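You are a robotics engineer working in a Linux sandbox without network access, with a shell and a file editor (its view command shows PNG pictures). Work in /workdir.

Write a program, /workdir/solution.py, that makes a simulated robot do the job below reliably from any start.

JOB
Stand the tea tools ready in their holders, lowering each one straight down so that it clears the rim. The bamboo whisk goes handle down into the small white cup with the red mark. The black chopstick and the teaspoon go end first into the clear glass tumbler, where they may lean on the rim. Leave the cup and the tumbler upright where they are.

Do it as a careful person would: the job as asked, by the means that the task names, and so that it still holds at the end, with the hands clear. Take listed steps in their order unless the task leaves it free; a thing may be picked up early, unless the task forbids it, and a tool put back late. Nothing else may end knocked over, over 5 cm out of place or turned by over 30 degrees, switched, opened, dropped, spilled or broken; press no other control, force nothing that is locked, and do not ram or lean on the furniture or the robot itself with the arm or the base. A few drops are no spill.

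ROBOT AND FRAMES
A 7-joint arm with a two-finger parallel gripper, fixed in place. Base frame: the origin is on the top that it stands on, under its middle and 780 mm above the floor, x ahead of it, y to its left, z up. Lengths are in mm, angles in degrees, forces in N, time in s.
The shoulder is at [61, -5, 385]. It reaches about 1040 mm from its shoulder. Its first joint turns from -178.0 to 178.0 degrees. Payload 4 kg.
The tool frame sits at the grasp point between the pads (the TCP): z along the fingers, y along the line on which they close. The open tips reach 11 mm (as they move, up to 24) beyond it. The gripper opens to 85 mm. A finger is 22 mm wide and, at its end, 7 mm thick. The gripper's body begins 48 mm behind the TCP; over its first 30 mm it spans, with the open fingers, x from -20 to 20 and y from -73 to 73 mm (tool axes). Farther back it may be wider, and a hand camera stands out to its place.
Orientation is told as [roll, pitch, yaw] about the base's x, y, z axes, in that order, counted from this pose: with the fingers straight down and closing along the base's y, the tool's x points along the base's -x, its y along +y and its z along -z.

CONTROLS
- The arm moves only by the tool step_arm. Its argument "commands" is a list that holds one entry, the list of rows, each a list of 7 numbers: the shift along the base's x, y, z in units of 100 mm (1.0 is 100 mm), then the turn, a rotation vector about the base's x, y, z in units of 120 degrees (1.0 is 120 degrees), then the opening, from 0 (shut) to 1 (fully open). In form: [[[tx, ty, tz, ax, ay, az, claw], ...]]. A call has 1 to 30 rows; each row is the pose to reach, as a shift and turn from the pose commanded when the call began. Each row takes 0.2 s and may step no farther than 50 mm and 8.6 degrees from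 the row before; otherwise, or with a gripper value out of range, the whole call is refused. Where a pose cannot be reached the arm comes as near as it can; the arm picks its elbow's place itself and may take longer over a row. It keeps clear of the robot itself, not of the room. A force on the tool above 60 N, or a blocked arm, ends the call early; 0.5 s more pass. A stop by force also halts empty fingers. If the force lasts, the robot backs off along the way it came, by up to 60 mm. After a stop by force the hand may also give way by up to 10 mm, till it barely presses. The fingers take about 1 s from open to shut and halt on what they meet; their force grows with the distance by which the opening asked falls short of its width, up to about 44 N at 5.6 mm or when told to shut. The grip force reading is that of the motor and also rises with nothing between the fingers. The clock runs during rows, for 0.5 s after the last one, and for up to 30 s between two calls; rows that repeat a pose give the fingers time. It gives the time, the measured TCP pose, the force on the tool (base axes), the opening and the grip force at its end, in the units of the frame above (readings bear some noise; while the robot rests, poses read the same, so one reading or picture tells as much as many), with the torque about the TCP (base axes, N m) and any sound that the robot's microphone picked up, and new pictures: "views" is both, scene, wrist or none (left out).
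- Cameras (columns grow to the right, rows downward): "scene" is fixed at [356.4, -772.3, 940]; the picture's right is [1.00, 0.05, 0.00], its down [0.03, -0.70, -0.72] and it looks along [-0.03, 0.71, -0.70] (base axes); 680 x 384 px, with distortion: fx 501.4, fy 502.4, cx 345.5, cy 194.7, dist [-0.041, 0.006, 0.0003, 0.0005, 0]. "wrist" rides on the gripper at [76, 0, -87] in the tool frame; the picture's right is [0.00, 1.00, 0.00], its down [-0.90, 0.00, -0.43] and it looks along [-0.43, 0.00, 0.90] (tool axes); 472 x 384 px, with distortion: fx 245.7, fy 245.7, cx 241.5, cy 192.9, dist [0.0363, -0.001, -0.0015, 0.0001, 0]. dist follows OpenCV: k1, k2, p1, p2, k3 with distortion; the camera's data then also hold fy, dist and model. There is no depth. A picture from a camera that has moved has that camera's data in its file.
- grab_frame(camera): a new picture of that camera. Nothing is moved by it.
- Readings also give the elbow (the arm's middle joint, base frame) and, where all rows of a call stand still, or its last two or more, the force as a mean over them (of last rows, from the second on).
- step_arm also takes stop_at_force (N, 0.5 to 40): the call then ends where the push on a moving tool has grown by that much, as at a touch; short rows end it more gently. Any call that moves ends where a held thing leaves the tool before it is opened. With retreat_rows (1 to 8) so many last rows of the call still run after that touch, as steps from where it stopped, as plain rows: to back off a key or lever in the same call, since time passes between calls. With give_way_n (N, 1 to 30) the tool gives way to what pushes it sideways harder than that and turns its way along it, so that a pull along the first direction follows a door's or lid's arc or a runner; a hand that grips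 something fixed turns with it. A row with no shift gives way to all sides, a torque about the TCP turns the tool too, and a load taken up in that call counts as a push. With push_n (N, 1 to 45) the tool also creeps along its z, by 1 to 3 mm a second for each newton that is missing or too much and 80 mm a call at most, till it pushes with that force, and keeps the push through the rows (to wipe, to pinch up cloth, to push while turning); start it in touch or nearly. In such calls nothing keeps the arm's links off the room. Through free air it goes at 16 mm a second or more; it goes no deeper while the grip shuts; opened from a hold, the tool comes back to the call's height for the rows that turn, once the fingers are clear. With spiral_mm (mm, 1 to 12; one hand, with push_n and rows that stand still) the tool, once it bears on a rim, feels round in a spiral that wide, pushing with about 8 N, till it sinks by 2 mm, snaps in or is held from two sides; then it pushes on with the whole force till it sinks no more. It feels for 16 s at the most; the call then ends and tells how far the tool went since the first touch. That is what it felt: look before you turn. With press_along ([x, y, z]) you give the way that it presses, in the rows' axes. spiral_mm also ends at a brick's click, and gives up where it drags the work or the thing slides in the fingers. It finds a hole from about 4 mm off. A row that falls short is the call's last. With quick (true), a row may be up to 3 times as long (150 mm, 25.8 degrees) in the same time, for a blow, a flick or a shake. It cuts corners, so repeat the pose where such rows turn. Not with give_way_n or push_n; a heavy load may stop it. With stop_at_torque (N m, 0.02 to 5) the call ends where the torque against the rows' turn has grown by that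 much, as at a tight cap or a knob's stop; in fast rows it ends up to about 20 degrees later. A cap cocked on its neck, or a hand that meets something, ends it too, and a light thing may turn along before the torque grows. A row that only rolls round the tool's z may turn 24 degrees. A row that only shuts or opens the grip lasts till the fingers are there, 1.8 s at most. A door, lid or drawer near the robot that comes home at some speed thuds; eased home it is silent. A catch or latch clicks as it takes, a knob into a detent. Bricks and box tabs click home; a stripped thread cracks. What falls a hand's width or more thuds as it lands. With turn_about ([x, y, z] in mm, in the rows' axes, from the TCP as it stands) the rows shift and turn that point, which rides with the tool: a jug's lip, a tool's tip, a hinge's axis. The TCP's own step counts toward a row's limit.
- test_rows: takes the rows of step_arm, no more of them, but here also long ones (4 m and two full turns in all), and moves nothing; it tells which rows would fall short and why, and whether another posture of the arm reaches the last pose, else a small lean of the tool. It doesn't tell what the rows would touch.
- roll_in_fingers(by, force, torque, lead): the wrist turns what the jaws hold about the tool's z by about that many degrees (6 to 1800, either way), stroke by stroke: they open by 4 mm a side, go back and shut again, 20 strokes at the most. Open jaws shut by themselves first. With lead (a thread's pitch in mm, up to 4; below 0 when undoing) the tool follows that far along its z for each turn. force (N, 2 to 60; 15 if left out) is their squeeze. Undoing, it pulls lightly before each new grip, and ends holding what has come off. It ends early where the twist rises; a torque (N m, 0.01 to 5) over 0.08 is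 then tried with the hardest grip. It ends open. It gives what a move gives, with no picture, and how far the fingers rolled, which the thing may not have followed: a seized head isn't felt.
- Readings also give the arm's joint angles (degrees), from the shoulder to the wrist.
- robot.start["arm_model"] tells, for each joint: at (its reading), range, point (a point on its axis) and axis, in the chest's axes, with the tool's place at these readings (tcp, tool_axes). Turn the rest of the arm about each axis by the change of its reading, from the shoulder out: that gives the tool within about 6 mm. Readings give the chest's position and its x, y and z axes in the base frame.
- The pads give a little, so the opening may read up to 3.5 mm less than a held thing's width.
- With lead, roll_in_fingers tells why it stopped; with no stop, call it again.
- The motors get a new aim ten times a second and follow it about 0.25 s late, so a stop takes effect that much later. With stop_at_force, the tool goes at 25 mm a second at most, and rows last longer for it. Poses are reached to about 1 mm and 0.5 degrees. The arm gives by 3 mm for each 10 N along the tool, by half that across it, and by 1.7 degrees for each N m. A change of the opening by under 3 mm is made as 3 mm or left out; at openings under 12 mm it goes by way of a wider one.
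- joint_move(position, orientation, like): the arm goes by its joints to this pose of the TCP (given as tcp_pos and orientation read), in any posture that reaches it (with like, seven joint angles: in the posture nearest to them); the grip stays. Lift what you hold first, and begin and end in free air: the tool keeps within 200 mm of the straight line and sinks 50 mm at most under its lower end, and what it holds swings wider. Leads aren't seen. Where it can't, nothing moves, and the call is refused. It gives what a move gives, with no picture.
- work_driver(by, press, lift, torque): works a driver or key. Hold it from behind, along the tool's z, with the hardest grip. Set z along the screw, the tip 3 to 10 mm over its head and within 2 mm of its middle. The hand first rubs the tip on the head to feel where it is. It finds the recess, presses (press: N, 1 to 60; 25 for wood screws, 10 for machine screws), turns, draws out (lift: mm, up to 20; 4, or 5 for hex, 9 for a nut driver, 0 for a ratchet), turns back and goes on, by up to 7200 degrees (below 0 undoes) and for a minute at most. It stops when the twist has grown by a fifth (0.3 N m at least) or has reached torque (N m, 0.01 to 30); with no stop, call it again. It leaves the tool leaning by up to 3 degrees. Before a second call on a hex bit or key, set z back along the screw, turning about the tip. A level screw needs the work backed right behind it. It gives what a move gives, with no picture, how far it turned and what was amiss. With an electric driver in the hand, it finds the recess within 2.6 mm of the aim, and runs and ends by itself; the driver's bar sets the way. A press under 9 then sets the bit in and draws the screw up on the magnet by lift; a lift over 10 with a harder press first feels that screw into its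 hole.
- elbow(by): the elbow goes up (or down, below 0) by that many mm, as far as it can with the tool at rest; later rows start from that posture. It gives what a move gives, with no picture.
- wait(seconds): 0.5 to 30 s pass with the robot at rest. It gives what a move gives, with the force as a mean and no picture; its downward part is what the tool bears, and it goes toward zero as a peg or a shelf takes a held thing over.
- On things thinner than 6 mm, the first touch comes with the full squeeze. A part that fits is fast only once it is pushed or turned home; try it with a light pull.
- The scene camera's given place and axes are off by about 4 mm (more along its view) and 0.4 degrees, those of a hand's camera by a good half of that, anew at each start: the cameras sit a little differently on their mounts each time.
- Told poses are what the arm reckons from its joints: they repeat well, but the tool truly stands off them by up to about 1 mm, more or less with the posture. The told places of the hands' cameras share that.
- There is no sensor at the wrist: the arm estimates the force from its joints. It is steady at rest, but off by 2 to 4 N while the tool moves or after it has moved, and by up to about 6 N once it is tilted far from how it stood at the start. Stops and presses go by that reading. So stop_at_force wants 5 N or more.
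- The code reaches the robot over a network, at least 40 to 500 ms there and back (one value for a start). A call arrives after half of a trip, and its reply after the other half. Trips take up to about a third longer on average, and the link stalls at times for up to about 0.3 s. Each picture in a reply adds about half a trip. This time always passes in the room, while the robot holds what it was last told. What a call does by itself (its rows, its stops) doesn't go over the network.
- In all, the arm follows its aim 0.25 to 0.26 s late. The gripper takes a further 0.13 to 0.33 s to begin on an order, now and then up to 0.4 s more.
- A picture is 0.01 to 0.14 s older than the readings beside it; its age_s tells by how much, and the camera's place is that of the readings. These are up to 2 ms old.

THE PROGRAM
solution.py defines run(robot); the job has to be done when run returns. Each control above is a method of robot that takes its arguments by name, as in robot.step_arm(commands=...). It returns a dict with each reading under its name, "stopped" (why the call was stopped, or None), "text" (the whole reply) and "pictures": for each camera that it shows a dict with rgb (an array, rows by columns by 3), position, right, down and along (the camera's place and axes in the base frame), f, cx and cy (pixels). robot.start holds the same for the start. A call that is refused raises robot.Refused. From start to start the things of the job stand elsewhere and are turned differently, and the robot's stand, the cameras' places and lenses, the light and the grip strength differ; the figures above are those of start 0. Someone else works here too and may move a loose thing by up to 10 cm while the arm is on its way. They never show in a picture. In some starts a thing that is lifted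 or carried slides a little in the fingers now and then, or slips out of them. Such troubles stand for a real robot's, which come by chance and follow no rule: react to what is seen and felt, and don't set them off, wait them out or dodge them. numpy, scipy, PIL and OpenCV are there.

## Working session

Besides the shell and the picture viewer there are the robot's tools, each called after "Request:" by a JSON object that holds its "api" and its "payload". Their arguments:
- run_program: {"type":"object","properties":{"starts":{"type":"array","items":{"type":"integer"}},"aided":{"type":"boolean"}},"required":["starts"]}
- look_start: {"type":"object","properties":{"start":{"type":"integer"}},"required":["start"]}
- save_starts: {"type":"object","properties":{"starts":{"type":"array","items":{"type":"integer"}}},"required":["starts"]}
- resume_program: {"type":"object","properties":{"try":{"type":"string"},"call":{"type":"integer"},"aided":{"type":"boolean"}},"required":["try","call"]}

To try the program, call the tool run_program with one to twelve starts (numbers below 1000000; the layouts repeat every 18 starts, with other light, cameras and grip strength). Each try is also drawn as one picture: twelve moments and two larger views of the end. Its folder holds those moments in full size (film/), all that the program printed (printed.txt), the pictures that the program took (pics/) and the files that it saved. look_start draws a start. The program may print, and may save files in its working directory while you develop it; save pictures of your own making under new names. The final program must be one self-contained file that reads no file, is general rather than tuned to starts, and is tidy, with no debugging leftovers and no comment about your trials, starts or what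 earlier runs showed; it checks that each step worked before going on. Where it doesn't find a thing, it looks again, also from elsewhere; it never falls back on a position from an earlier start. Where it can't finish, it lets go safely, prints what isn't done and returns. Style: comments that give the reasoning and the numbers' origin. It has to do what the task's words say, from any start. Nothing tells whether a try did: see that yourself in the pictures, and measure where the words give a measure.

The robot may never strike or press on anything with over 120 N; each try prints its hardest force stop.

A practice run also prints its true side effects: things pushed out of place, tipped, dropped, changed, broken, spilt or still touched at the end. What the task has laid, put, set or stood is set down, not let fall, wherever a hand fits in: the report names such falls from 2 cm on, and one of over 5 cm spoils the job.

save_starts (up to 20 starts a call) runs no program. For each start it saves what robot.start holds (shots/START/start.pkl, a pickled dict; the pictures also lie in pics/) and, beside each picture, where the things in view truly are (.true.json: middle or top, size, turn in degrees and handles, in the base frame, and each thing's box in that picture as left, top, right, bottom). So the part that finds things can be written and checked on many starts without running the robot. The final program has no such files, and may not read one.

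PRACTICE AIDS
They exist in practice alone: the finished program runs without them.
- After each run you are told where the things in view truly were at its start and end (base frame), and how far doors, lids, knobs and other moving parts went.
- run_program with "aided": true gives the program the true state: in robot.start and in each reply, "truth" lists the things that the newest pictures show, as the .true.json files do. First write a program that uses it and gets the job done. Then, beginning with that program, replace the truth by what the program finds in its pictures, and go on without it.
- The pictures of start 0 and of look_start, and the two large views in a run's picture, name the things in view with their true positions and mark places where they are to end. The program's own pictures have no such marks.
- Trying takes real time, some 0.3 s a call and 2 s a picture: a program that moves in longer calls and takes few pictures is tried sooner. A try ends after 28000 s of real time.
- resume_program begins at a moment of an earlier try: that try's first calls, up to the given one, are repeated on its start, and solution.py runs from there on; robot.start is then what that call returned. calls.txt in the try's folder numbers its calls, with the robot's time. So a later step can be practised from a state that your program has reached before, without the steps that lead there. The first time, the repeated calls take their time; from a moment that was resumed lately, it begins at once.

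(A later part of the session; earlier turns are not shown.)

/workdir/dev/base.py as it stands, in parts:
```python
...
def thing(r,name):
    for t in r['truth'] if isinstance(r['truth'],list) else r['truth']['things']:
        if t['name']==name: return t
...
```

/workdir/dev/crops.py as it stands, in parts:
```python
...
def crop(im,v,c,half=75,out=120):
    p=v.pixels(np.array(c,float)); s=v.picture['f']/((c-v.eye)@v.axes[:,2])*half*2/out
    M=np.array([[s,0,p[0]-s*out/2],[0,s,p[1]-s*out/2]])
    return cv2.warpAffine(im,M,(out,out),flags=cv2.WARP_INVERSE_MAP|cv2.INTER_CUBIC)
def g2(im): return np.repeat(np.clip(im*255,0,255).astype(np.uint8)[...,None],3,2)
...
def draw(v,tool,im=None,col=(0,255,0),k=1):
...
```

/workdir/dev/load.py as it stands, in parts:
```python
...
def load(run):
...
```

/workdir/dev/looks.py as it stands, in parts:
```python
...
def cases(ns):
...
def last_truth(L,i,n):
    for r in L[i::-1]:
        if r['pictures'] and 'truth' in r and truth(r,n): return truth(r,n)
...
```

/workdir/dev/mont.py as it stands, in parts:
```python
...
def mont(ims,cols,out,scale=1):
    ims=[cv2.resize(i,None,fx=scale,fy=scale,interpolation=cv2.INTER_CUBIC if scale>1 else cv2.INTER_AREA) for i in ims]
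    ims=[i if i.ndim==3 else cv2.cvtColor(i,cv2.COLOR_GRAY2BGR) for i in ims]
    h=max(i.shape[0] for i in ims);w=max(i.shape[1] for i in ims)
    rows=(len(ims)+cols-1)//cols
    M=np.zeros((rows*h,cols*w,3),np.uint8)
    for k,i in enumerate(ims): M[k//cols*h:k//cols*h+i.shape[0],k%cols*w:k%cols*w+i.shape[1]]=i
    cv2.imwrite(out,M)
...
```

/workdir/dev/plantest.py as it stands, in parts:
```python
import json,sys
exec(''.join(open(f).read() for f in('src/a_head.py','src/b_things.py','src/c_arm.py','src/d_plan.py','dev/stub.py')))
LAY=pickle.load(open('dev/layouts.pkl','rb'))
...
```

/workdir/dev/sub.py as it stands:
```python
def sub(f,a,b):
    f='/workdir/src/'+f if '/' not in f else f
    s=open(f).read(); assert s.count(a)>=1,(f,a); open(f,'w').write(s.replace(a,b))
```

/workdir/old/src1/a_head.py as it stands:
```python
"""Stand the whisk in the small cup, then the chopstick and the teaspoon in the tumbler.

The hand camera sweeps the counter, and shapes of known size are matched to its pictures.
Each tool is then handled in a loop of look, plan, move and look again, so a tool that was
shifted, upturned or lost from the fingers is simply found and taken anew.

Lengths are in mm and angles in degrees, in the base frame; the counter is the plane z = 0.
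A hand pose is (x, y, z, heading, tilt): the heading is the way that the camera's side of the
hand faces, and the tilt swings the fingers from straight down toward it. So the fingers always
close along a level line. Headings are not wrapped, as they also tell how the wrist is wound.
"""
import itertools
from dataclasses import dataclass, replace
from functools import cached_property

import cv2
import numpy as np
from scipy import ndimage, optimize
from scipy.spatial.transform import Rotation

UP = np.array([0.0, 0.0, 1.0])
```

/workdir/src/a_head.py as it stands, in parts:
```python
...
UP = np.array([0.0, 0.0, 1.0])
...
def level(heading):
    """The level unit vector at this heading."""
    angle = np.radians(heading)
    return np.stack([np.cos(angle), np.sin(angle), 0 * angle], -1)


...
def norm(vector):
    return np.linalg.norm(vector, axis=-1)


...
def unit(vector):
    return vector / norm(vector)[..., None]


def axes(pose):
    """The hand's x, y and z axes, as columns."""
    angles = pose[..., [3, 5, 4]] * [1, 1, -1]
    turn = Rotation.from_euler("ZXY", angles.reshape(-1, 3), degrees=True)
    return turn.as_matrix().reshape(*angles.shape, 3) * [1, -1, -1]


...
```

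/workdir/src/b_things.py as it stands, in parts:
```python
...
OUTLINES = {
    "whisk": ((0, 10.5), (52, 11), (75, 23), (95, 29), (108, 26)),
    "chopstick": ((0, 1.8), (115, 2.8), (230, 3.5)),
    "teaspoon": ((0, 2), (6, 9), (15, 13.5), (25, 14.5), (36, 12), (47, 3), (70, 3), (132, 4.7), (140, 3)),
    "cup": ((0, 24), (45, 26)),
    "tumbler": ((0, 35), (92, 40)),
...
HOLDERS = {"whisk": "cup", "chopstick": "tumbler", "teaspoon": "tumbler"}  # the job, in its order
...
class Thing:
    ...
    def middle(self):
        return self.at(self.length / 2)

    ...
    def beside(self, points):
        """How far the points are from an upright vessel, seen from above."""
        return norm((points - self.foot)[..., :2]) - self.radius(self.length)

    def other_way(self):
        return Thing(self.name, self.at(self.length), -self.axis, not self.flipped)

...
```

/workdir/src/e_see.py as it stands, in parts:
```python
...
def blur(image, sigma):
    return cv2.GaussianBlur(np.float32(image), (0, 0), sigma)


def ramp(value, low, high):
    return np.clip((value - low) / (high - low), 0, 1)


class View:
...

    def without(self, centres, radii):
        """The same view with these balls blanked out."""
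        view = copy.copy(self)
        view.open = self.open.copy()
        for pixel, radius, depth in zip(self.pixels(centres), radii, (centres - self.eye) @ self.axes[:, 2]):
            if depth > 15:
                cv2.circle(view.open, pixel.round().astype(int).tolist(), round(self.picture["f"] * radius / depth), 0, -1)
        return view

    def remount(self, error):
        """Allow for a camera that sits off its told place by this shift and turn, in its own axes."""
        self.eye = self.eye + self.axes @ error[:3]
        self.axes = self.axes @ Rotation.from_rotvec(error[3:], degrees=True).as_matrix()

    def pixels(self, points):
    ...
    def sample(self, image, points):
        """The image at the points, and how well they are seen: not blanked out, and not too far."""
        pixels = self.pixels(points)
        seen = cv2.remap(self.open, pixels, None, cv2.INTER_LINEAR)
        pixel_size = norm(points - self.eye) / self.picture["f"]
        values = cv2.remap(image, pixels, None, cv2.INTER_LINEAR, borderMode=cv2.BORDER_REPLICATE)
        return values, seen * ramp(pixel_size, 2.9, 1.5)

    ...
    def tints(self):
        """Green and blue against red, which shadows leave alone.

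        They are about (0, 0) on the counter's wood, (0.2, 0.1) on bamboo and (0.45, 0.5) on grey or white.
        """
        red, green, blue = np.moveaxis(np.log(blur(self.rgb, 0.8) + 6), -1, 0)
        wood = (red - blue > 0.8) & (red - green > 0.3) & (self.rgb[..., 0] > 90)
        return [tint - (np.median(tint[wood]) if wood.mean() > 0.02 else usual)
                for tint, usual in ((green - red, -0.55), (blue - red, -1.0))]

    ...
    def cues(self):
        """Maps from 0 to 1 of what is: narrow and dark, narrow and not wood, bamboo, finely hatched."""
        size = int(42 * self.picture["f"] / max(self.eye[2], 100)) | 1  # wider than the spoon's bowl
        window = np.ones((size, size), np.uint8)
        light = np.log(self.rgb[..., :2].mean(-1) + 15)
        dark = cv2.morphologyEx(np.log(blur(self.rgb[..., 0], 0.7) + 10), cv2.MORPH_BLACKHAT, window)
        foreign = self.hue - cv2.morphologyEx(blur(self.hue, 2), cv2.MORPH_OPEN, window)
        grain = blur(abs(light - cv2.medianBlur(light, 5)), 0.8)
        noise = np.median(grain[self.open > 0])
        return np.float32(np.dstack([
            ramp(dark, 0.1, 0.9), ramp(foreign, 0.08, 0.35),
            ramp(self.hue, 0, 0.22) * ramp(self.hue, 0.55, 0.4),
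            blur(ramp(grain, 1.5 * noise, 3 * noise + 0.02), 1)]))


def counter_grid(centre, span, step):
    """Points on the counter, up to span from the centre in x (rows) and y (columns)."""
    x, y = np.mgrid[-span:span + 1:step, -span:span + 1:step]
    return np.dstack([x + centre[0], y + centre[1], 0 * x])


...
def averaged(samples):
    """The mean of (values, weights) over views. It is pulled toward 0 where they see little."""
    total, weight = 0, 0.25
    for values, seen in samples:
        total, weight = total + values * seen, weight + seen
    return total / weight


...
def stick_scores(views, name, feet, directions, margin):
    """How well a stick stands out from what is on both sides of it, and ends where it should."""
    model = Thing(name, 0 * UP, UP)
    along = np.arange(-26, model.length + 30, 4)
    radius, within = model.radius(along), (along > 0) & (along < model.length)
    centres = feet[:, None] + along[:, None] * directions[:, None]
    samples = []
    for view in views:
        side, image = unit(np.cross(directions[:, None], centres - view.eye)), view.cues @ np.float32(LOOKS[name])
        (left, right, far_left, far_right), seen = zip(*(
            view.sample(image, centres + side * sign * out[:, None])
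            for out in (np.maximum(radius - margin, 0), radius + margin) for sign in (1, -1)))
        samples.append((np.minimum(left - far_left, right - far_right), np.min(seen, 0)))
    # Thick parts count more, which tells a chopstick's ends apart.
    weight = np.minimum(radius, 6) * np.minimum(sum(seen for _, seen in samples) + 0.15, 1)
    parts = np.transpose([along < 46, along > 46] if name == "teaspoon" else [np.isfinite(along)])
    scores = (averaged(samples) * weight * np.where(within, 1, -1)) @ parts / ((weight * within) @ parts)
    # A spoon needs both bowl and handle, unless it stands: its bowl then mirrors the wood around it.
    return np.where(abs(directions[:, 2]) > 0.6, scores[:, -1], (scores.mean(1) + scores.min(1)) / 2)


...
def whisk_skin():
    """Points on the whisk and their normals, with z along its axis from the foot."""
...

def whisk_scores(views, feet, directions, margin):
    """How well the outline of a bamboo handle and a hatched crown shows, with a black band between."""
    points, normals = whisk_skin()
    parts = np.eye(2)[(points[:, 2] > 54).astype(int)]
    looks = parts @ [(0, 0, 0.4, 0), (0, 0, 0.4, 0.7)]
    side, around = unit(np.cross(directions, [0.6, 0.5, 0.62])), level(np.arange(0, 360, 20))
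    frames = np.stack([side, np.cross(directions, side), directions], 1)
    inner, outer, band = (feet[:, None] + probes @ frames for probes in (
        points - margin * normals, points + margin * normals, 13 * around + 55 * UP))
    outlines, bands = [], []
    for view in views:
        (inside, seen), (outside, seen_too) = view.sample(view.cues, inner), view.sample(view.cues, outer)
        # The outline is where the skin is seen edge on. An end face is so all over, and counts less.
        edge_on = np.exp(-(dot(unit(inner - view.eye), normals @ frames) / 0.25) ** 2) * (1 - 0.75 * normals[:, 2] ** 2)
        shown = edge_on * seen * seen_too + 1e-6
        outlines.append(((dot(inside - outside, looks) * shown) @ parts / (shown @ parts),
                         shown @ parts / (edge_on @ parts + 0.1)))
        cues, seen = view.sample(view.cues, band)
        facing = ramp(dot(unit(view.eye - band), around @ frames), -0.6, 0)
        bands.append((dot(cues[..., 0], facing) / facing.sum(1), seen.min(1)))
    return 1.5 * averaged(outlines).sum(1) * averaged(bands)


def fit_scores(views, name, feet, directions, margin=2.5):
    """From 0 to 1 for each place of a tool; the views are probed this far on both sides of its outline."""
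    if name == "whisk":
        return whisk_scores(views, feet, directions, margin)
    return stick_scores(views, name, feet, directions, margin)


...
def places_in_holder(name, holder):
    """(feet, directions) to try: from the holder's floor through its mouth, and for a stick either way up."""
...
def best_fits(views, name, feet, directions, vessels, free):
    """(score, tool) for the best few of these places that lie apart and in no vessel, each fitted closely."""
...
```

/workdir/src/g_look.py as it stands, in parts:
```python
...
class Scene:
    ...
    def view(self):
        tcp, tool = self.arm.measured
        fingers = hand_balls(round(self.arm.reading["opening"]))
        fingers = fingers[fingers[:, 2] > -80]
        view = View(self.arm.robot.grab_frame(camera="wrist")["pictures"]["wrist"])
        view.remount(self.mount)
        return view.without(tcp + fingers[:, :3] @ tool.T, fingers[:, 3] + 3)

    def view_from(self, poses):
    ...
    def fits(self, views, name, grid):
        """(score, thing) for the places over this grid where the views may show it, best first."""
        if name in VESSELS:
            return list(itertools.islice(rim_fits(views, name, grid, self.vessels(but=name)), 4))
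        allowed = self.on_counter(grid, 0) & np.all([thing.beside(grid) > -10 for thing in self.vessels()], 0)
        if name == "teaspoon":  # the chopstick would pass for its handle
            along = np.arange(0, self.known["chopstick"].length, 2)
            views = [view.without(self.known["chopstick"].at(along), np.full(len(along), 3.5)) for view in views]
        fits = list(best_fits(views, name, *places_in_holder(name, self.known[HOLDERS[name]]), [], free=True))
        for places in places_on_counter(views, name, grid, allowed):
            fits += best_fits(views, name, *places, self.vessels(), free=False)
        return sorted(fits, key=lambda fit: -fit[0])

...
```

```bash
cd /workdir; export OMP_NUM_THREADS=1 OPENBLAS_NUM_THREADS=1; cat > /tmp/e1.py <<'EOF'
import sys; sys.path.insert(0,'dev'); from sub import sub
sub('e_see.py','''        """Green and blue against red, which shadows leave alone.

        They are about (0, 0) on the counter's wood, (0.2, 0.1) on bamboo and (0.45, 0.5) on grey or white.
''','''        """Green against red and blue against green, which shadows leave alone.

        They are about (0, 0) on the counter's wood, (0.2, 0.1) on bamboo and (0.45, 0.5) on grey or white.
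''')
sub('e_see.py','((green - red, -0.55), (blue - red, -1.0))','((green - red, -0.46), (blue - green, -0.68))')
sub('e_see.py','ramp(self.hue, 0, 0.22) * ramp(self.hue, 0.55, 0.4),','ramp(self.hue, 0, 0.2) * ramp(self.hue, 0.55, 0.4) * ramp(self.tints[1], 0.38, 0.27),')
EOF
python3 /tmp/e1.py; cd dev; cat > t10.py <<'EOF'
from looks import *
rows=[]
for run,L,rs,V,sc,what in cases([9,10]):
    if what not in('whisk','cup'): continue
    t=last_truth(L,rs[-1]['i'],'whisk'); c=np.array(t['centre'],float) if what=='whisk' else sc.known['cup'].at(54)
    if what=='whisk' and sc.known['cup'].beside(c)>0: continue
    rows.append(np.hstack([crop(im,v,c,out=100) for v in V for im in (v.picture['rgb'][:,:,::-1],g2(v.cues[...,0]),g2(v.cues[...,2]),g2(v.cues[...,3]))]))
rows=[r for r in rows if r.shape==rows[0].shape]
print(len(rows)); cv2.imwrite('v.png',np.vstack(rows[::2][:6]+rows[1::2][-5:]))
EOF
python3 t10.py
```

```text
18
```

View /workdir/dev/v.png

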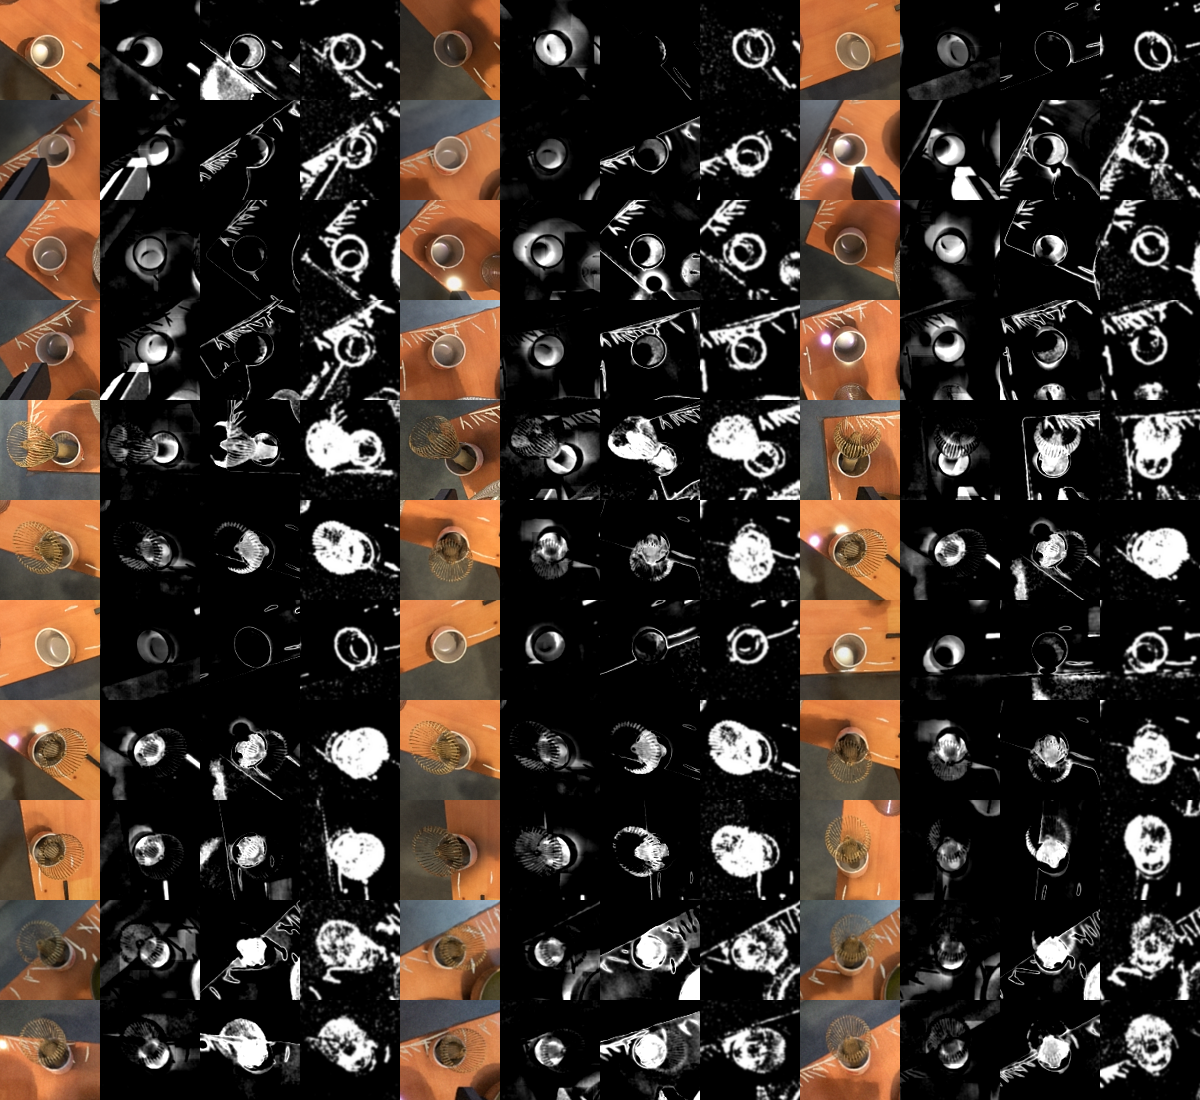

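```bash
cd /workdir; export OMP_NUM_THREADS=1 OPENBLAS_NUM_THREADS=1; cat > /tmp/e1.py <<'EOF'
import sys; sys.path.insert(0,'dev'); from sub import sub
sub('e_see.py','''    outlines, bands = [], []
''','''    outlines, fills, bands = [], [], []
''')
sub('e_see.py','''        cues, seen = view.sample(view.cues, band)
''','''        crown = parts[:, 1] / parts[:, 1].sum()
        fills.append(((inside[..., 3] * seen) @ crown / (seen @ crown + 1e-6), seen @ crown))
        cues, seen = view.sample(view.cues, band)
''')
sub('e_see.py','''    return 1.5 * averaged(outlines).sum(1) * averaged(bands)
''','''    global PARTS; PARTS=np.c_[averaged(outlines),averaged(fills),averaged(bands)]
    return 2 * averaged(outlines).sum(1) * averaged(fills) * averaged(bands)
''')
EOF
python3 /tmp/e1.py; cd dev; cat > t11.py <<'EOF'
from looks import *
R=[]
for run,L,rs,V,sc,what in cases([*map(int,sys.argv[2:])]):
    n='whisk'
    if what not in('whisk','cup'): continue
    t=last_truth(L,rs[-1]['i'],n); c=np.array(t['centre'],float); h=sc.known['cup']; ctr=c if what==n else h.foot
    for s,f in sc.fits(V,n,counter_grid(ctr,200,2)):
        whisk_scores(V,f.foot[None],f.axis[None],2.5)
        import common
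        tilt=np.degrees(np.arccos(np.clip(f.axis[2],-1,1)))
        R.append(dict(key=f"{run}:{rs[-1]['i']}",what=what,s=s,P=common.PARTS[0],d=norm(f.middle-c),dt=abs(tilt-t['tilt']),isin=h.beside(f.middle)<25 and f.middle[2]>40 and abs(f.foot[2]-5)<1,inside=h.beside(c)<25 and c[2]>45,tilt=tilt,tt=t['tilt']))
pickle.dump(R,open(sys.argv[1],'wb'))
EOF
(python3 t11.py /tmp/r1.pkl 7 & python3 t11.py /tmp/r2.pkl 9 10; wait); cat > t12.py <<'EOF'
import pickle,numpy as np
R=pickle.load(open('/tmp/r1.pkl','rb'))+pickle.load(open('/tmp/r2.pkl','rb'))
def show(name,sel,rev,n=6):
    best={}
    for r in R:
        if sel(r) and r['s']>best.get(r['key'],{'s':-1})['s']: best[r['key']]=r
    l=sorted(best.values(),key=lambda r:r['s'],reverse=rev); print(name,len(l),'median',round(l[len(l)//2]['s'],2),np.median([r['P'] for r in l],0).round(2))
    for r in l[:n]: print('   ',r['key'],round(r['s'],2),r['P'].round(2),f"d {r['d']:.0f} tilt {r['tilt']:.0f}/{r['tt']}")
good=lambda r:r['d']<14 and r['dt']<12
show('in true',lambda r:r['inside'] and good(r),0)
show('on true',lambda r:not r['inside'] and good(r) and r['what']=='whisk',0)
show('in false',lambda r:not r['inside'] and r['isin'],1)
show('on false',lambda r:not r['isin'] and r['d']>40,1)
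show('near wrong',lambda r:not good(r) and r['d']<=40,1)
EOF
python3 t12.py
```

```text
in true 9 median 0.36 [0.07 0.3  0.87 0.55]
    10_56:73 0.17 [0.04 0.28 0.66 0.41] d 1 tilt 1/0
    10_59:73 0.19 [0.03 0.28 0.64 0.47] d 3 tilt 1/0
    10_54:95 0.27 [0.04 0.26 0.87 0.51] d 1 tilt 0/0
    9_41:94 0.29 [0.05 0.22 0.89 0.61] d 5 tilt 0/0
    9_43:92 0.36 [0.07 0.3  0.88 0.55] d 3 tilt 1/0
    10_54:134 0.4 [0.07 0.35 0.85 0.56] d 2 tilt 0/0
on true 21 median 0.46 [0.1  0.36 0.79 0.63]
    7_33:55 0.09 [0.12 0.17 0.24 0.65] d 2 tilt 0/0
    9_37:80 0.25 [0.1  0.2  0.64 0.64] d 2 tilt 180/180
    10_59:40 0.25 [0.11 0.35 0.48 0.56] d 1 tilt 0/0
    10_56:40 0.29 [0.1  0.4  0.55 0.53] d 1 tilt 0/0
    7_26:52 0.29 [0.08 0.36 0.53 0.63] d 1 tilt 0/0
    7_20:52 0.37 [0.1  0.35 0.61 0.67] d 3 tilt 0/0
in false 38 median 0.04 [0.01 0.14 0.29 0.37]
    9_39:44 0.12 [0.05 0.25 0.39 0.52] d 320 tilt 34/0
    7_35:68 0.09 [0.07 0.17 0.4  0.43] d 338 tilt 10/0
    7_31:54 0.08 [-0.    0.19  0.73  0.31] d 208 tilt 9/0
    7_21:62 0.08 [0.05 0.14 0.33 0.63] d 324 tilt 18/0
    7_22:70 0.08 [-0.01  0.22  0.43  0.41] d 296 tilt 13/0
    7_32:69 0.08 [0.02 0.18 0.37 0.52] d 252 tilt 24/0
on false 47 median 0.09 [0.03 0.16 0.41 0.6 ]
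    9_49:47 0.16 [0.01 0.24 0.41 0.76] d 115 tilt 0/0
    7_21:50 0.15 [0.05 0.14 0.49 0.78] d 82 tilt 79/0
    10_54:45 0.15 [0.08 0.11 0.71 0.54] d 79 tilt 79/0
    9_46:83 0.14 [0.05 0.39 0.82 0.2 ] d 41 tilt 180/79
    9_37:46 0.14 [0.04 0.14 0.53 0.76] d 92 tilt 79/0
    7_31:66 0.13 [0.03 0.2  0.42 0.65] d 111 tilt 180/0
near wrong 38 median 0.11 [0.06 0.14 0.57 0.53]
    9_41:94 0.42 [0.06 0.32 0.86 0.64] d 17 tilt 17/0
    10_54:95 0.26 [0.05 0.32 0.86 0.41] d 13 tilt 14/0
    10_54:134 0.21 [0.06 0.21 0.72 0.53] d 10 tilt 32/0
    7_21:50 0.18 [0.1  0.14 0.55 0.68] d 1 tilt 180/0
    10_59:73 0.17 [0.04 0.29 0.57 0.45] d 16 tilt 19/0
    7_35:55 0.17 [0.09 0.13 0.62 0.63] d 1 tilt 180/0
```

```bash
cd /workdir/dev; export OMP_NUM_THREADS=1 OPENBLAS_NUM_THREADS=1; cat > t10.py <<'EOF'
from looks import *
rows=[]
want=sys.argv[1:]
for run,L,rs,V,sc,what in cases(sorted({int(w.split('_')[0]) for w in want})):
    if f"{run}:{rs[-1]['i']}" not in want: continue
    t=last_truth(L,rs[-1]['i'],'whisk'); c=np.array(t['centre'],float)
    rows.append(np.hstack([crop(im,v,c,out=130,half=80) for v in V for im in (v.picture['rgb'][:,:,::-1],g2(v.cues[...,2]),g2(v.cues[...,3]))]))
    for v in V:
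        light = np.log(v.rgb[..., :2].mean(-1) + 15); grain = blur(abs(light - cv2.medianBlur(light, 5)), 0.8); print(run,np.median(grain[v.open > 0]).round(4),v.eye.round(),c,end=' ')
    print()
cv2.imwrite('v.png',np.vstack(rows))
EOF
python3 t10.py 7_33:55 10_56:73 10_59:73 9_41:94 10_59:40 7_26:52 9_37:80
```

```text
7_26 0.0121 [535. 176. 357.] [499. 101.  54.] 7_26 0.0111 [566.  51. 356.] [499. 101.  54.] 
7_33 0.016 [493. -98. 360.] [441. -27.  54.] 7_33 0.015 [500.  35. 360.] [441. -27.  54.] 
9_37 0.0104 [635.  67. 353.] [527.  64.  54.] 9_37 0.0099 [470. -28. 353.] [527.  64.  54.] 9_37 0.01 [470. 164. 365.] [527.  64.  54.] 
9_41 0.0069 [718. 104. 364.] [721. 217.  59.] 9_41 0.0073 [623. 269. 363.] [721. 217.  59.] 9_41 0.0065 [773. 311. 363.] [721. 217.  59.] 
10_56 0.0105 [782.  20. 374.] [835. 117.  59.] 10_56 0.0121 [782. 211. 374.] [835. 117.  59.] 10_56 0.0121 [727. 116. 374.] [835. 117.  59.] 
10_59 0.0162 [587.  93. 361.] [477.  96.  54.] 10_59 0.0162 [421.  -1. 362.] [477.  96.  54.] 10_59 0.0175 [421. 190. 377.] [477.  96.  54.] 
10_59 0.018 [723. 101. 378.] [721. 218.  59.] 10_59 0.0205 [667. 307. 378.] [721. 218.  59.] 10_59 0.0177 [626. 157. 378.] [721. 218.  59.] Traceback (most recent call last):
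  File "/workdir/dev/t10.py", line 11, in <module>
    cv2.imwrite('v.png',np.vstack(rows))
                        ~~~~~~~~~^^^^^^
    return _nx.concatenate(arrs, 0, dtype=dtype, casting=casting)
           ~~~~~~~~~~~~~~~^^^^^^^^^^^^^^^^^^^^^^^^^^^^^^^^^^^^^^^
ValueError: all the input array dimensions except for the concatenation axis must match exactly, but along dimension 1, the array at index 0 has size 780 and the array at index 2 has size 1170
```

View /workdir/dev/v.png

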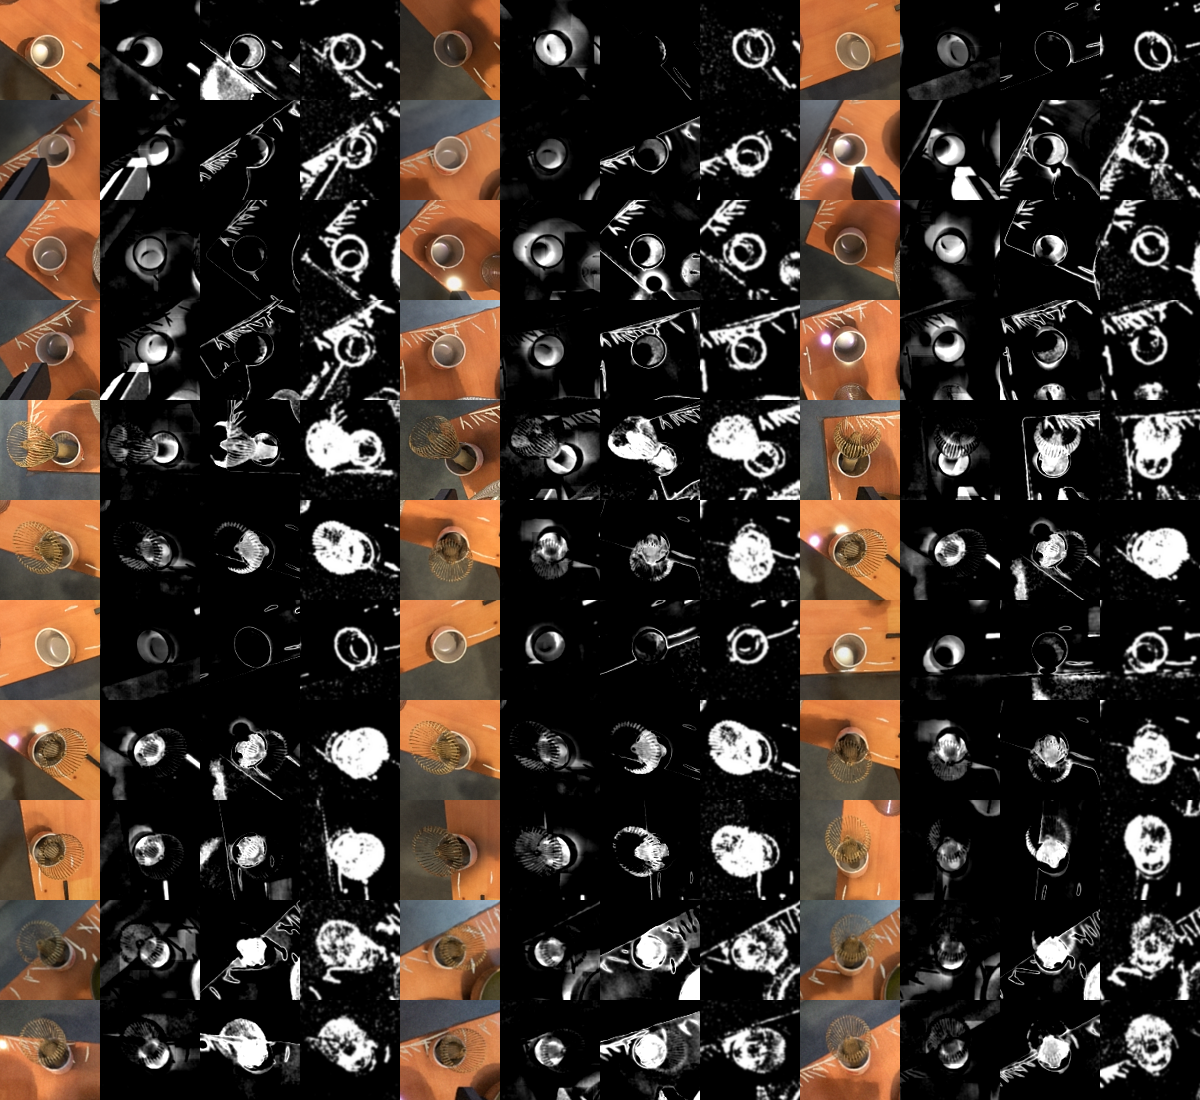

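```bash
cd /workdir/dev; export OMP_NUM_THREADS=1 OPENBLAS_NUM_THREADS=1; sed -i "s/cv2.imwrite('v.png',np.vstack(rows))/mont(rows,1,'v.png')/" t10.py; python3 t10.py 7_33:55 10_56:73 10_59:73 9_41:94 10_59:40 7_26:52 9_37:80 >/dev/null
```

```text
(no output)
```

View /workdir/dev/v.png

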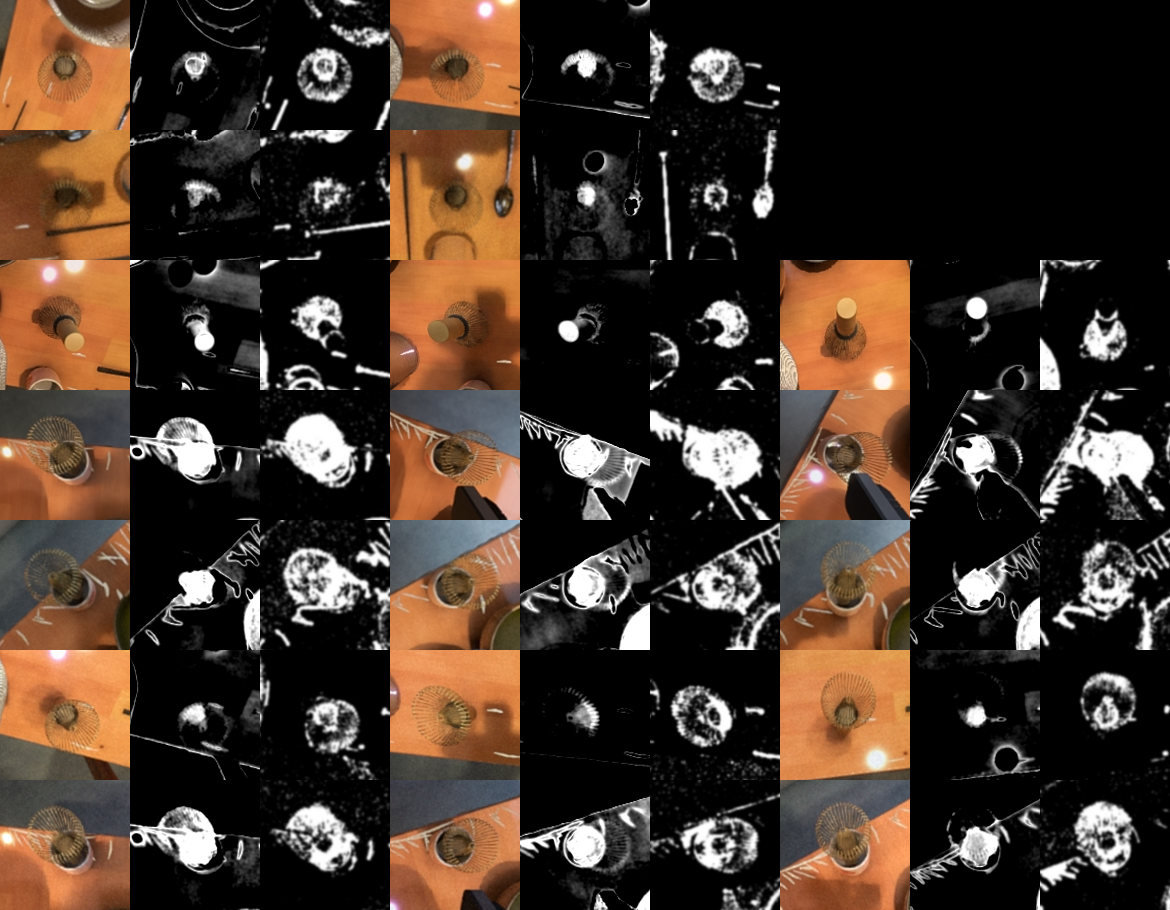

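```bash
cd /workdir; export OMP_NUM_THREADS=1 OPENBLAS_NUM_THREADS=1; cat > /tmp/e1.py <<'EOF'
import sys; sys.path.insert(0,'dev'); from sub import sub
s=open('src/e_see.py').read()
a=s.index('def whisk_scores'); b=s.index('def fit_scores')
s=s[:a]+'''def whisk_scores(views, feet, directions, margin):
    """How well a bamboo handle and a hatched crown show, in outline and within, with a black band between."""
    points, normals = whisk_skin()
    parts = np.eye(2)[(points[:, 2] > 54).astype(int)]
    looks = parts @ [(0, 0, 0.4, 0), (0, 0, 0.4, 0.7)]
    side, around = unit(np.cross(directions, [0.6, 0.5, 0.62])), level(np.arange(0, 360, 20))
    frames = np.stack([side, np.cross(directions, side), directions], 1)
    inner, outer, band = (feet[:, None] + probes @ frames for probes in (
        points - margin * normals, points + margin * normals, 13 * around + 55 * UP))
    outlines, fills, bands = [], [], []
    for view in views:
        (inside, seen), (outside, seen_too) = view.sample(view.cues, inner), view.sample(view.cues, outer)
        # The outline is where the skin is seen edge on. An end face is so all over, and counts less.
        edge_on = np.exp(-(dot(unit(inner - view.eye), normals @ frames) / 0.25) ** 2) * (1 - 0.75 * normals[:, 2] ** 2)
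        shown = edge_on * seen * seen_too + 1e-6
        outlines.append(((dot(inside - outside, looks) * shown) @ parts / (shown @ parts),
                         shown @ parts / (edge_on @ parts + 0.1)))
        fills.append(((dot(inside[..., 2:], parts) * seen) @ parts / (seen @ parts + 1e-6), seen @ parts / parts.sum(0)))
        cues, seen = view.sample(view.cues, band)
        facing = ramp(dot(unit(view.eye - band), around @ frames), -0.6, 0)
        bands.append((dot(cues[..., 0], facing) / facing.sum(1), seen.min(1)))
    global PARTS; PARTS=np.c_[averaged(outlines),averaged(fills),averaged(bands)]
    return 2 * averaged(outlines).sum(1) * averaged(fills).mean(1) * averaged(bands)


'''+s[b:]
open('src/e_see.py','w').write(s)
EOF
python3 /tmp/e1.py; cd dev; (python3 t11.py /tmp/r1.pkl 7 & python3 t11.py /tmp/r2.pkl 9 10; wait); echo "show('far false',lambda r:not r['isin'] and r['d']>130,1)" >> t12.py; python3 t12.py
```

```text
in true 9 median 0.36 [0.07 0.3  0.81 0.87 0.55]
    10_56:73 0.2 [0.03 0.28 0.91 0.66 0.42] d 1 tilt 1/0
    10_59:73 0.21 [0.03 0.28 0.83 0.64 0.47] d 3 tilt 1/0
    10_54:95 0.24 [0.04 0.26 0.68 0.87 0.51] d 1 tilt 0/0
    9_41:94 0.29 [0.05 0.22 0.89 0.89 0.61] d 5 tilt 0/0
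    9_43:92 0.36 [0.07 0.3  0.88 0.88 0.55] d 3 tilt 1/0
    10_54:71 0.38 [0.08 0.34 0.63 0.87 0.61] d 2 tilt 1/0
on true 21 median 0.39 [0.1  0.36 0.56 0.79 0.63]
    7_33:55 0.16 [0.12 0.17 0.61 0.24 0.65] d 2 tilt 0/0
    9_37:80 0.24 [0.1  0.2  0.58 0.64 0.63] d 2 tilt 180/180
    10_59:40 0.27 [0.11 0.35 0.56 0.48 0.56] d 1 tilt 0/0
    10_56:40 0.28 [0.1  0.4  0.53 0.55 0.53] d 1 tilt 0/0
    7_26:52 0.33 [0.08 0.36 0.68 0.53 0.63] d 1 tilt 0/0
    10_54:39 0.34 [0.08 0.35 0.43 0.84 0.62] d 2 tilt 0/0
in false 38 median 0.03 [0.02 0.14 0.1  0.3  0.36]
    9_39:44 0.12 [0.09 0.2  0.52 0.32 0.5 ] d 325 tilt 26/0
    7_35:68 0.1 [0.08 0.17 0.51 0.41 0.42] d 338 tilt 10/0
    7_21:62 0.08 [0.06 0.16 0.31 0.32 0.63] d 323 tilt 16/0
    7_32:69 0.08 [0.05 0.19 0.26 0.36 0.51] d 247 tilt 21/0
    9_43:43 0.08 [0.06 0.14 0.38 0.32 0.55] d 235 tilt 32/0
    7_20:64 0.07 [0.08 0.15 0.44 0.26 0.48] d 318 tilt 4/0
on false 47 median 0.1 [0.05 0.13 0.65 0.35 0.59]
    7_33:70 0.17 [0.03 0.16 0.67 0.4  0.86] d 203 tilt 79/0
    10_59:46 0.17 [0.09 0.12 0.83 0.36 0.67] d 199 tilt 79/0
    9_41:94 0.17 [0.11 0.13 0.8  0.47 0.56] d 184 tilt 79/0
    10_56:73 0.17 [0.06 0.15 0.83 0.33 0.66] d 219 tilt 79/0
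    7_31:54 0.16 [0.07 0.14 0.76 0.31 0.71] d 213 tilt 79/0
    7_21:62 0.16 [0.08 0.12 0.73 0.25 0.81] d 178 tilt 79/0
near wrong 36 median 0.1 [0.07 0.12 0.45 0.55 0.56]
    9_49:95 0.19 [0.13 0.1  0.77 0.6  0.62] d 18 tilt 18/32
    9_41:94 0.19 [0.05 0.18 0.79 0.77 0.55] d 6 tilt 24/0
    10_54:134 0.18 [0.08 0.19 0.55 0.71 0.52] d 9 tilt 29/0
    7_26:52 0.16 [0.12 0.17 0.48 0.45 0.59] d 1 tilt 180/0
    7_21:50 0.16 [0.1  0.15 0.42 0.55 0.68] d 1 tilt 180/0
    10_59:73 0.15 [0.02 0.28 0.52 0.59 0.45] d 14 tilt 16/0
far false 47 median 0.09 [0.07 0.13 0.67 0.3  0.56]
    7_33:70 0.17 [0.03 0.16 0.67 0.4  0.86] d 203 tilt 79/0
    10_59:46 0.17 [0.09 0.12 0.83 0.36 0.67] d 199 tilt 79/0
    9_41:94 0.17 [0.11 0.13 0.8  0.47 0.56] d 184 tilt 79/0
    10_56:73 0.17 [0.06 0.15 0.83 0.33 0.66] d 219 tilt 79/0
    7_31:54 0.16 [0.07 0.14 0.76 0.31 0.71] d 213 tilt 79/0
    7_21:62 0.16 [0.08 0.12 0.73 0.25 0.81] d 178 tilt 79/0
```

```bash
cd /workdir/dev; export OMP_NUM_THREADS=1 OPENBLAS_NUM_THREADS=1; cat > t13.py <<'EOF'
from looks import *
rows=[]
want=sys.argv[2:]; n=sys.argv[1]
for run,L,rs,V,sc,what in cases(sorted({int(w.split('_')[0]) for w in want})):
    if f"{run}:{rs[-1]['i']}" not in want: continue
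    t=last_truth(L,rs[-1]['i'],n); c=np.array(t['centre'],float); ctr=c if what==n else sc.known[HOLDERS[n]].foot
    s,f=[(s,f) for s,f in sc.fits(V,n,counter_grid(ctr,200,2)) if norm(f.middle-c)>130][0]; print(run,round(s,2),fmt(f))
    rows.append(np.hstack([crop(draw(v,f),v,f.middle,out=130,half=100) for v in V]))
mont(rows,3,'v.png')
EOF
python3 t13.py whisk 7_33:70 10_59:46 9_41:94 10_56:73 7_31:54 7_21:62
```

```text
7_21 0.16 <669,78,21 t79 h89>
7_31 0.16 <878,165,21 t79 h66>
7_33 0.17 <633,33,21 t79 h123>
9_41 0.17 <733,37,21 t79 h-132>
10_56 0.17 <639,28,21 t79 h130>
10_59 0.17 <656,16,21 t79 h-24>
```

View /workdir/dev/v.png

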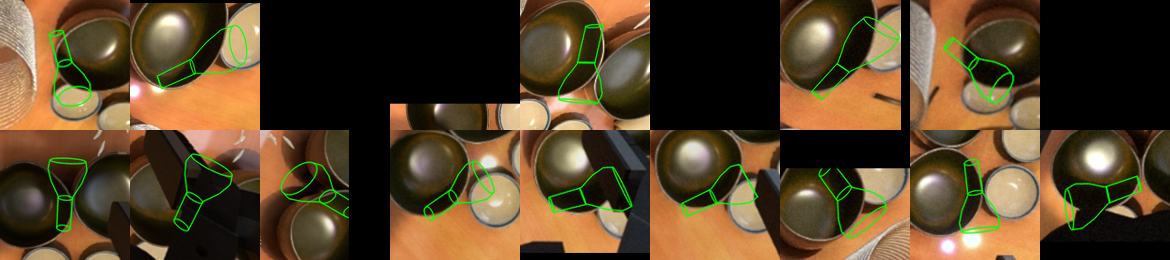

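```bash
cd /workdir; export OMP_NUM_THREADS=1 OPENBLAS_NUM_THREADS=1; cat > /tmp/e1.py <<'EOF'
import sys; sys.path.insert(0,'dev'); from sub import sub
def between(f,a,b,new):
    s=open('src/'+f).read(); i=s.index(a); j=s.index(b,i) if b else len(s); open('src/'+f,'w').write(s[:i]+new+s[j:])
sub('a_head.py','''def axes(pose):''','''def frame(axis):
    """Three axes, as rows, of which the last is this one."""
    side = unit(np.cross(axis, [0.6, 0.5, 0.62]))  # any slant that nothing lies along will do
    return np.stack([side, np.cross(axis, side), axis], -2)


def axes(pose):''')
sub('b_things.py','''    def other_way(self):''','''    def hull(self, margin):
        """Rings of points round the thing, this far out from it."""
        rings = [level(np.arange(0, 360, 15)) * (radius + margin) + along * UP for along, radius in OUTLINES[self.name]]
        return self.foot + np.vstack(rings) @ frame(self.axis)

    def other_way(self):''')
between('e_see.py','    def without(','    def remount','''    def without(self, bodies):
        """The same view with these convex bodies blanked out; each is given by points on it."""
        view = copy.copy(self)
        view.open = self.open.copy()
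        for body in bodies:
            cv2.fillConvexPoly(view.open, cv2.convexHull(np.int32(self.pixels(body).round())), 0)
        return view

''')
sub('e_see.py','np.median(grain[self.open > 0])','np.median(grain[self.rgb[..., 0] >= np.median(self.rgb[..., 0])])')
sub('e_see.py','''    side, around = unit(np.cross(directions, [0.6, 0.5, 0.62])), level(np.arange(0, 360, 20))
    frames = np.stack([side, np.cross(directions, side), directions], 1)
''','''    frames, around = frame(directions), level(np.arange(0, 360, 20))
''')
sub('e_see.py','''    # A spoon needs both bowl and handle, unless it stands: its bowl then mirrors the wood around it.
    return np.where(abs(directions[:, 2]) > 0.6, scores[:, -1], (scores.mean(1) + scores.min(1)) / 2)
''','''    return (scores.mean(1) + scores.min(1)) / 2  # a spoon needs both its bowl and its handle
''')
sub('g_look.py','''        return view.without(tcp + fingers[:, :3] @ tool.T, fingers[:, 3] + 3)
''','''        circle = level(np.arange(0, 360, 30)) @ view.axes.T
        return view.without(tcp + tool @ ball[:3] + (ball[3] + 3) * circle for ball in fingers)
''')
between('g_look.py','''        if name == "teaspoon":  # the chop''','''        for places in places_on''','''        hiding = self.obstacles + [self.known["chopstick"]] if name == "teaspoon" else self.obstacles
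        views = [view.without(thing.hull(1) for thing in hiding) for view in views]
        fits, holder = [], self.known[HOLDERS[name]]
        # Within the glass the spoon mirrors the wood all round it, and cannot be made out.
        if name != "teaspoon" and holder.beside(grid[50:-50, 50:-50]).min() < 0:
            fits += best_fits(views, name, *places_in_holder(name, holder), [], free=True)
''')
EOF
python3 /tmp/e1.py; git init -q . 2>/dev/null; cd dev; cat >> sub.py <<'EOF'

def between(f,a,b,new):
    p='/workdir/src/'+f; s=open(p).read(); i=s.index(a); j=s.index(b,i) if b else len(s); open(p,'w').write(s[:i]+new+s[j:])
EOF
rm -rf /workdir/.git; (python3 t11.py /tmp/r1.pkl 7 & python3 t11.py /tmp/r2.pkl 9 10; wait); python3 t12.py
```

```text
in true 9 median 0.36 [0.07 0.3  0.81 0.87 0.55]
    10_56:73 0.2 [0.03 0.28 0.91 0.66 0.42] d 1 tilt 1/0
    10_59:73 0.21 [0.03 0.28 0.83 0.64 0.47] d 3 tilt 1/0
    10_54:95 0.24 [0.04 0.26 0.68 0.87 0.51] d 1 tilt 0/0
    9_41:94 0.29 [0.05 0.22 0.89 0.89 0.61] d 5 tilt 0/0
    9_43:92 0.36 [0.07 0.3  0.88 0.88 0.55] d 3 tilt 1/0
    10_54:71 0.38 [0.08 0.34 0.63 0.87 0.61] d 2 tilt 1/0
on true 21 median 0.39 [0.1  0.36 0.56 0.79 0.63]
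    7_33:55 0.16 [0.12 0.17 0.61 0.24 0.65] d 2 tilt 0/0
    9_37:80 0.24 [0.1  0.2  0.58 0.64 0.63] d 2 tilt 180/180
    10_59:40 0.27 [0.11 0.35 0.56 0.48 0.56] d 1 tilt 0/0
    10_56:40 0.28 [0.1  0.4  0.53 0.55 0.53] d 1 tilt 0/0
    7_26:52 0.33 [0.08 0.36 0.68 0.53 0.63] d 1 tilt 0/0
    10_54:39 0.34 [0.08 0.35 0.43 0.84 0.62] d 2 tilt 0/0
in false 38 median 0.03 [0.02 0.14 0.1  0.3  0.36]
    9_39:44 0.12 [0.09 0.2  0.52 0.32 0.5 ] d 325 tilt 26/0
    7_35:68 0.1 [0.08 0.17 0.51 0.41 0.42] d 338 tilt 10/0
    7_21:62 0.08 [0.06 0.16 0.31 0.32 0.63] d 323 tilt 16/0
    7_32:69 0.08 [0.05 0.19 0.26 0.36 0.51] d 247 tilt 21/0
    9_43:43 0.08 [0.06 0.14 0.38 0.32 0.55] d 235 tilt 32/0
    7_20:64 0.07 [0.08 0.15 0.44 0.26 0.48] d 318 tilt 4/0
on false 47 median 0.1 [0.05 0.13 0.65 0.35 0.59]
    7_33:70 0.17 [0.03 0.16 0.67 0.4  0.86] d 203 tilt 79/0
    10_59:46 0.17 [0.09 0.12 0.83 0.36 0.67] d 199 tilt 79/0
    9_41:94 0.17 [0.11 0.13 0.8  0.47 0.56] d 184 tilt 79/0
    10_56:73 0.17 [0.06 0.15 0.83 0.33 0.66] d 219 tilt 79/0
    7_31:54 0.16 [0.07 0.14 0.76 0.31 0.71] d 213 tilt 79/0
    7_21:62 0.16 [0.08 0.12 0.73 0.25 0.81] d 178 tilt 79/0
near wrong 36 median 0.1 [0.07 0.12 0.45 0.55 0.56]
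    9_49:95 0.19 [0.13 0.1  0.77 0.6  0.62] d 18 tilt 18/32
    9_41:94 0.19 [0.05 0.18 0.79 0.77 0.55] d 6 tilt 24/0
    10_54:134 0.18 [0.08 0.19 0.55 0.71 0.52] d 9 tilt 29/0
    7_26:52 0.16 [0.12 0.17 0.48 0.45 0.59] d 1 tilt 180/0
    7_21:50 0.16 [0.1  0.15 0.42 0.55 0.68] d 1 tilt 180/0
    10_59:73 0.15 [0.02 0.28 0.52 0.59 0.45] d 14 tilt 16/0
far false 47 median 0.09 [0.07 0.13 0.67 0.3  0.56]
    7_33:70 0.17 [0.03 0.16 0.67 0.4  0.86] d 203 tilt 79/0
    10_59:46 0.17 [0.09 0.12 0.83 0.36 0.67] d 199 tilt 79/0
    9_41:94 0.17 [0.11 0.13 0.8  0.47 0.56] d 184 tilt 79/0
    10_56:73 0.17 [0.06 0.15 0.83 0.33 0.66] d 219 tilt 79/0
    7_31:54 0.16 [0.07 0.14 0.76 0.31 0.71] d 213 tilt 79/0
    7_21:62 0.16 [0.08 0.12 0.73 0.25 0.81] d 178 tilt 79/0Traceback (most recent call last):
  File "/workdir/dev/t11.py", line 3, in <module>
    for run,L,rs,V,sc,what in cases([*map(int,sys.argv[2:])]):
                              ~~~~~^^^^^^^^^^^^^^^^^^^^^^^^^^
  File "/workdir/dev/looks.py", line 14, in cases
    e=mount_error([view_of(r) for tag,rs in G for r in rs if tag.split()[0] in('survey','look')][:16],counter_grid((480,0),540,2))
                   ~~~~~~~^^^
  File "/workdir/dev/common.py", line 9, in view_of
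    return View(pic(r,cam)).without(r['tcp_pos']+b[:,:3]@R.T,b[:,3]+3)
           ~~~~~~~~~~~~~~~~~~~~~~~~^^^^^^^^^^^^^^^^^^^^^^^^^^^^^^^^^^^
TypeError: View.without() takes 2 positional arguments but 3 were given
Traceback (most recent call last):
  File "/workdir/dev/t11.py", line 3, in <module>
    for run,L,rs,V,sc,what in cases([*map(int,sys.argv[2:])]):
                              ~~~~~^^^^^^^^^^^^^^^^^^^^^^^^^^
  File "/workdir/dev/looks.py", line 14, in cases
    e=mount_error([view_of(r) for tag,rs in G for r in rs if tag.split()[0] in('survey','look')][:16],counter_grid((480,0),540,2))
                   ~~~~~~~^^^
  File "/workdir/dev/common.py", line 9, in view_of
    return View(pic(r,cam)).without(r['tcp_pos']+b[:,:3]@R.T,b[:,3]+3)
           ~~~~~~~~~~~~~~~~~~~~~~~~^^^^^^^^^^^^^^^^^^^^^^^^^^^^^^^^^^^
TypeError: View.without() takes 2 positional arguments but 3 were given
```

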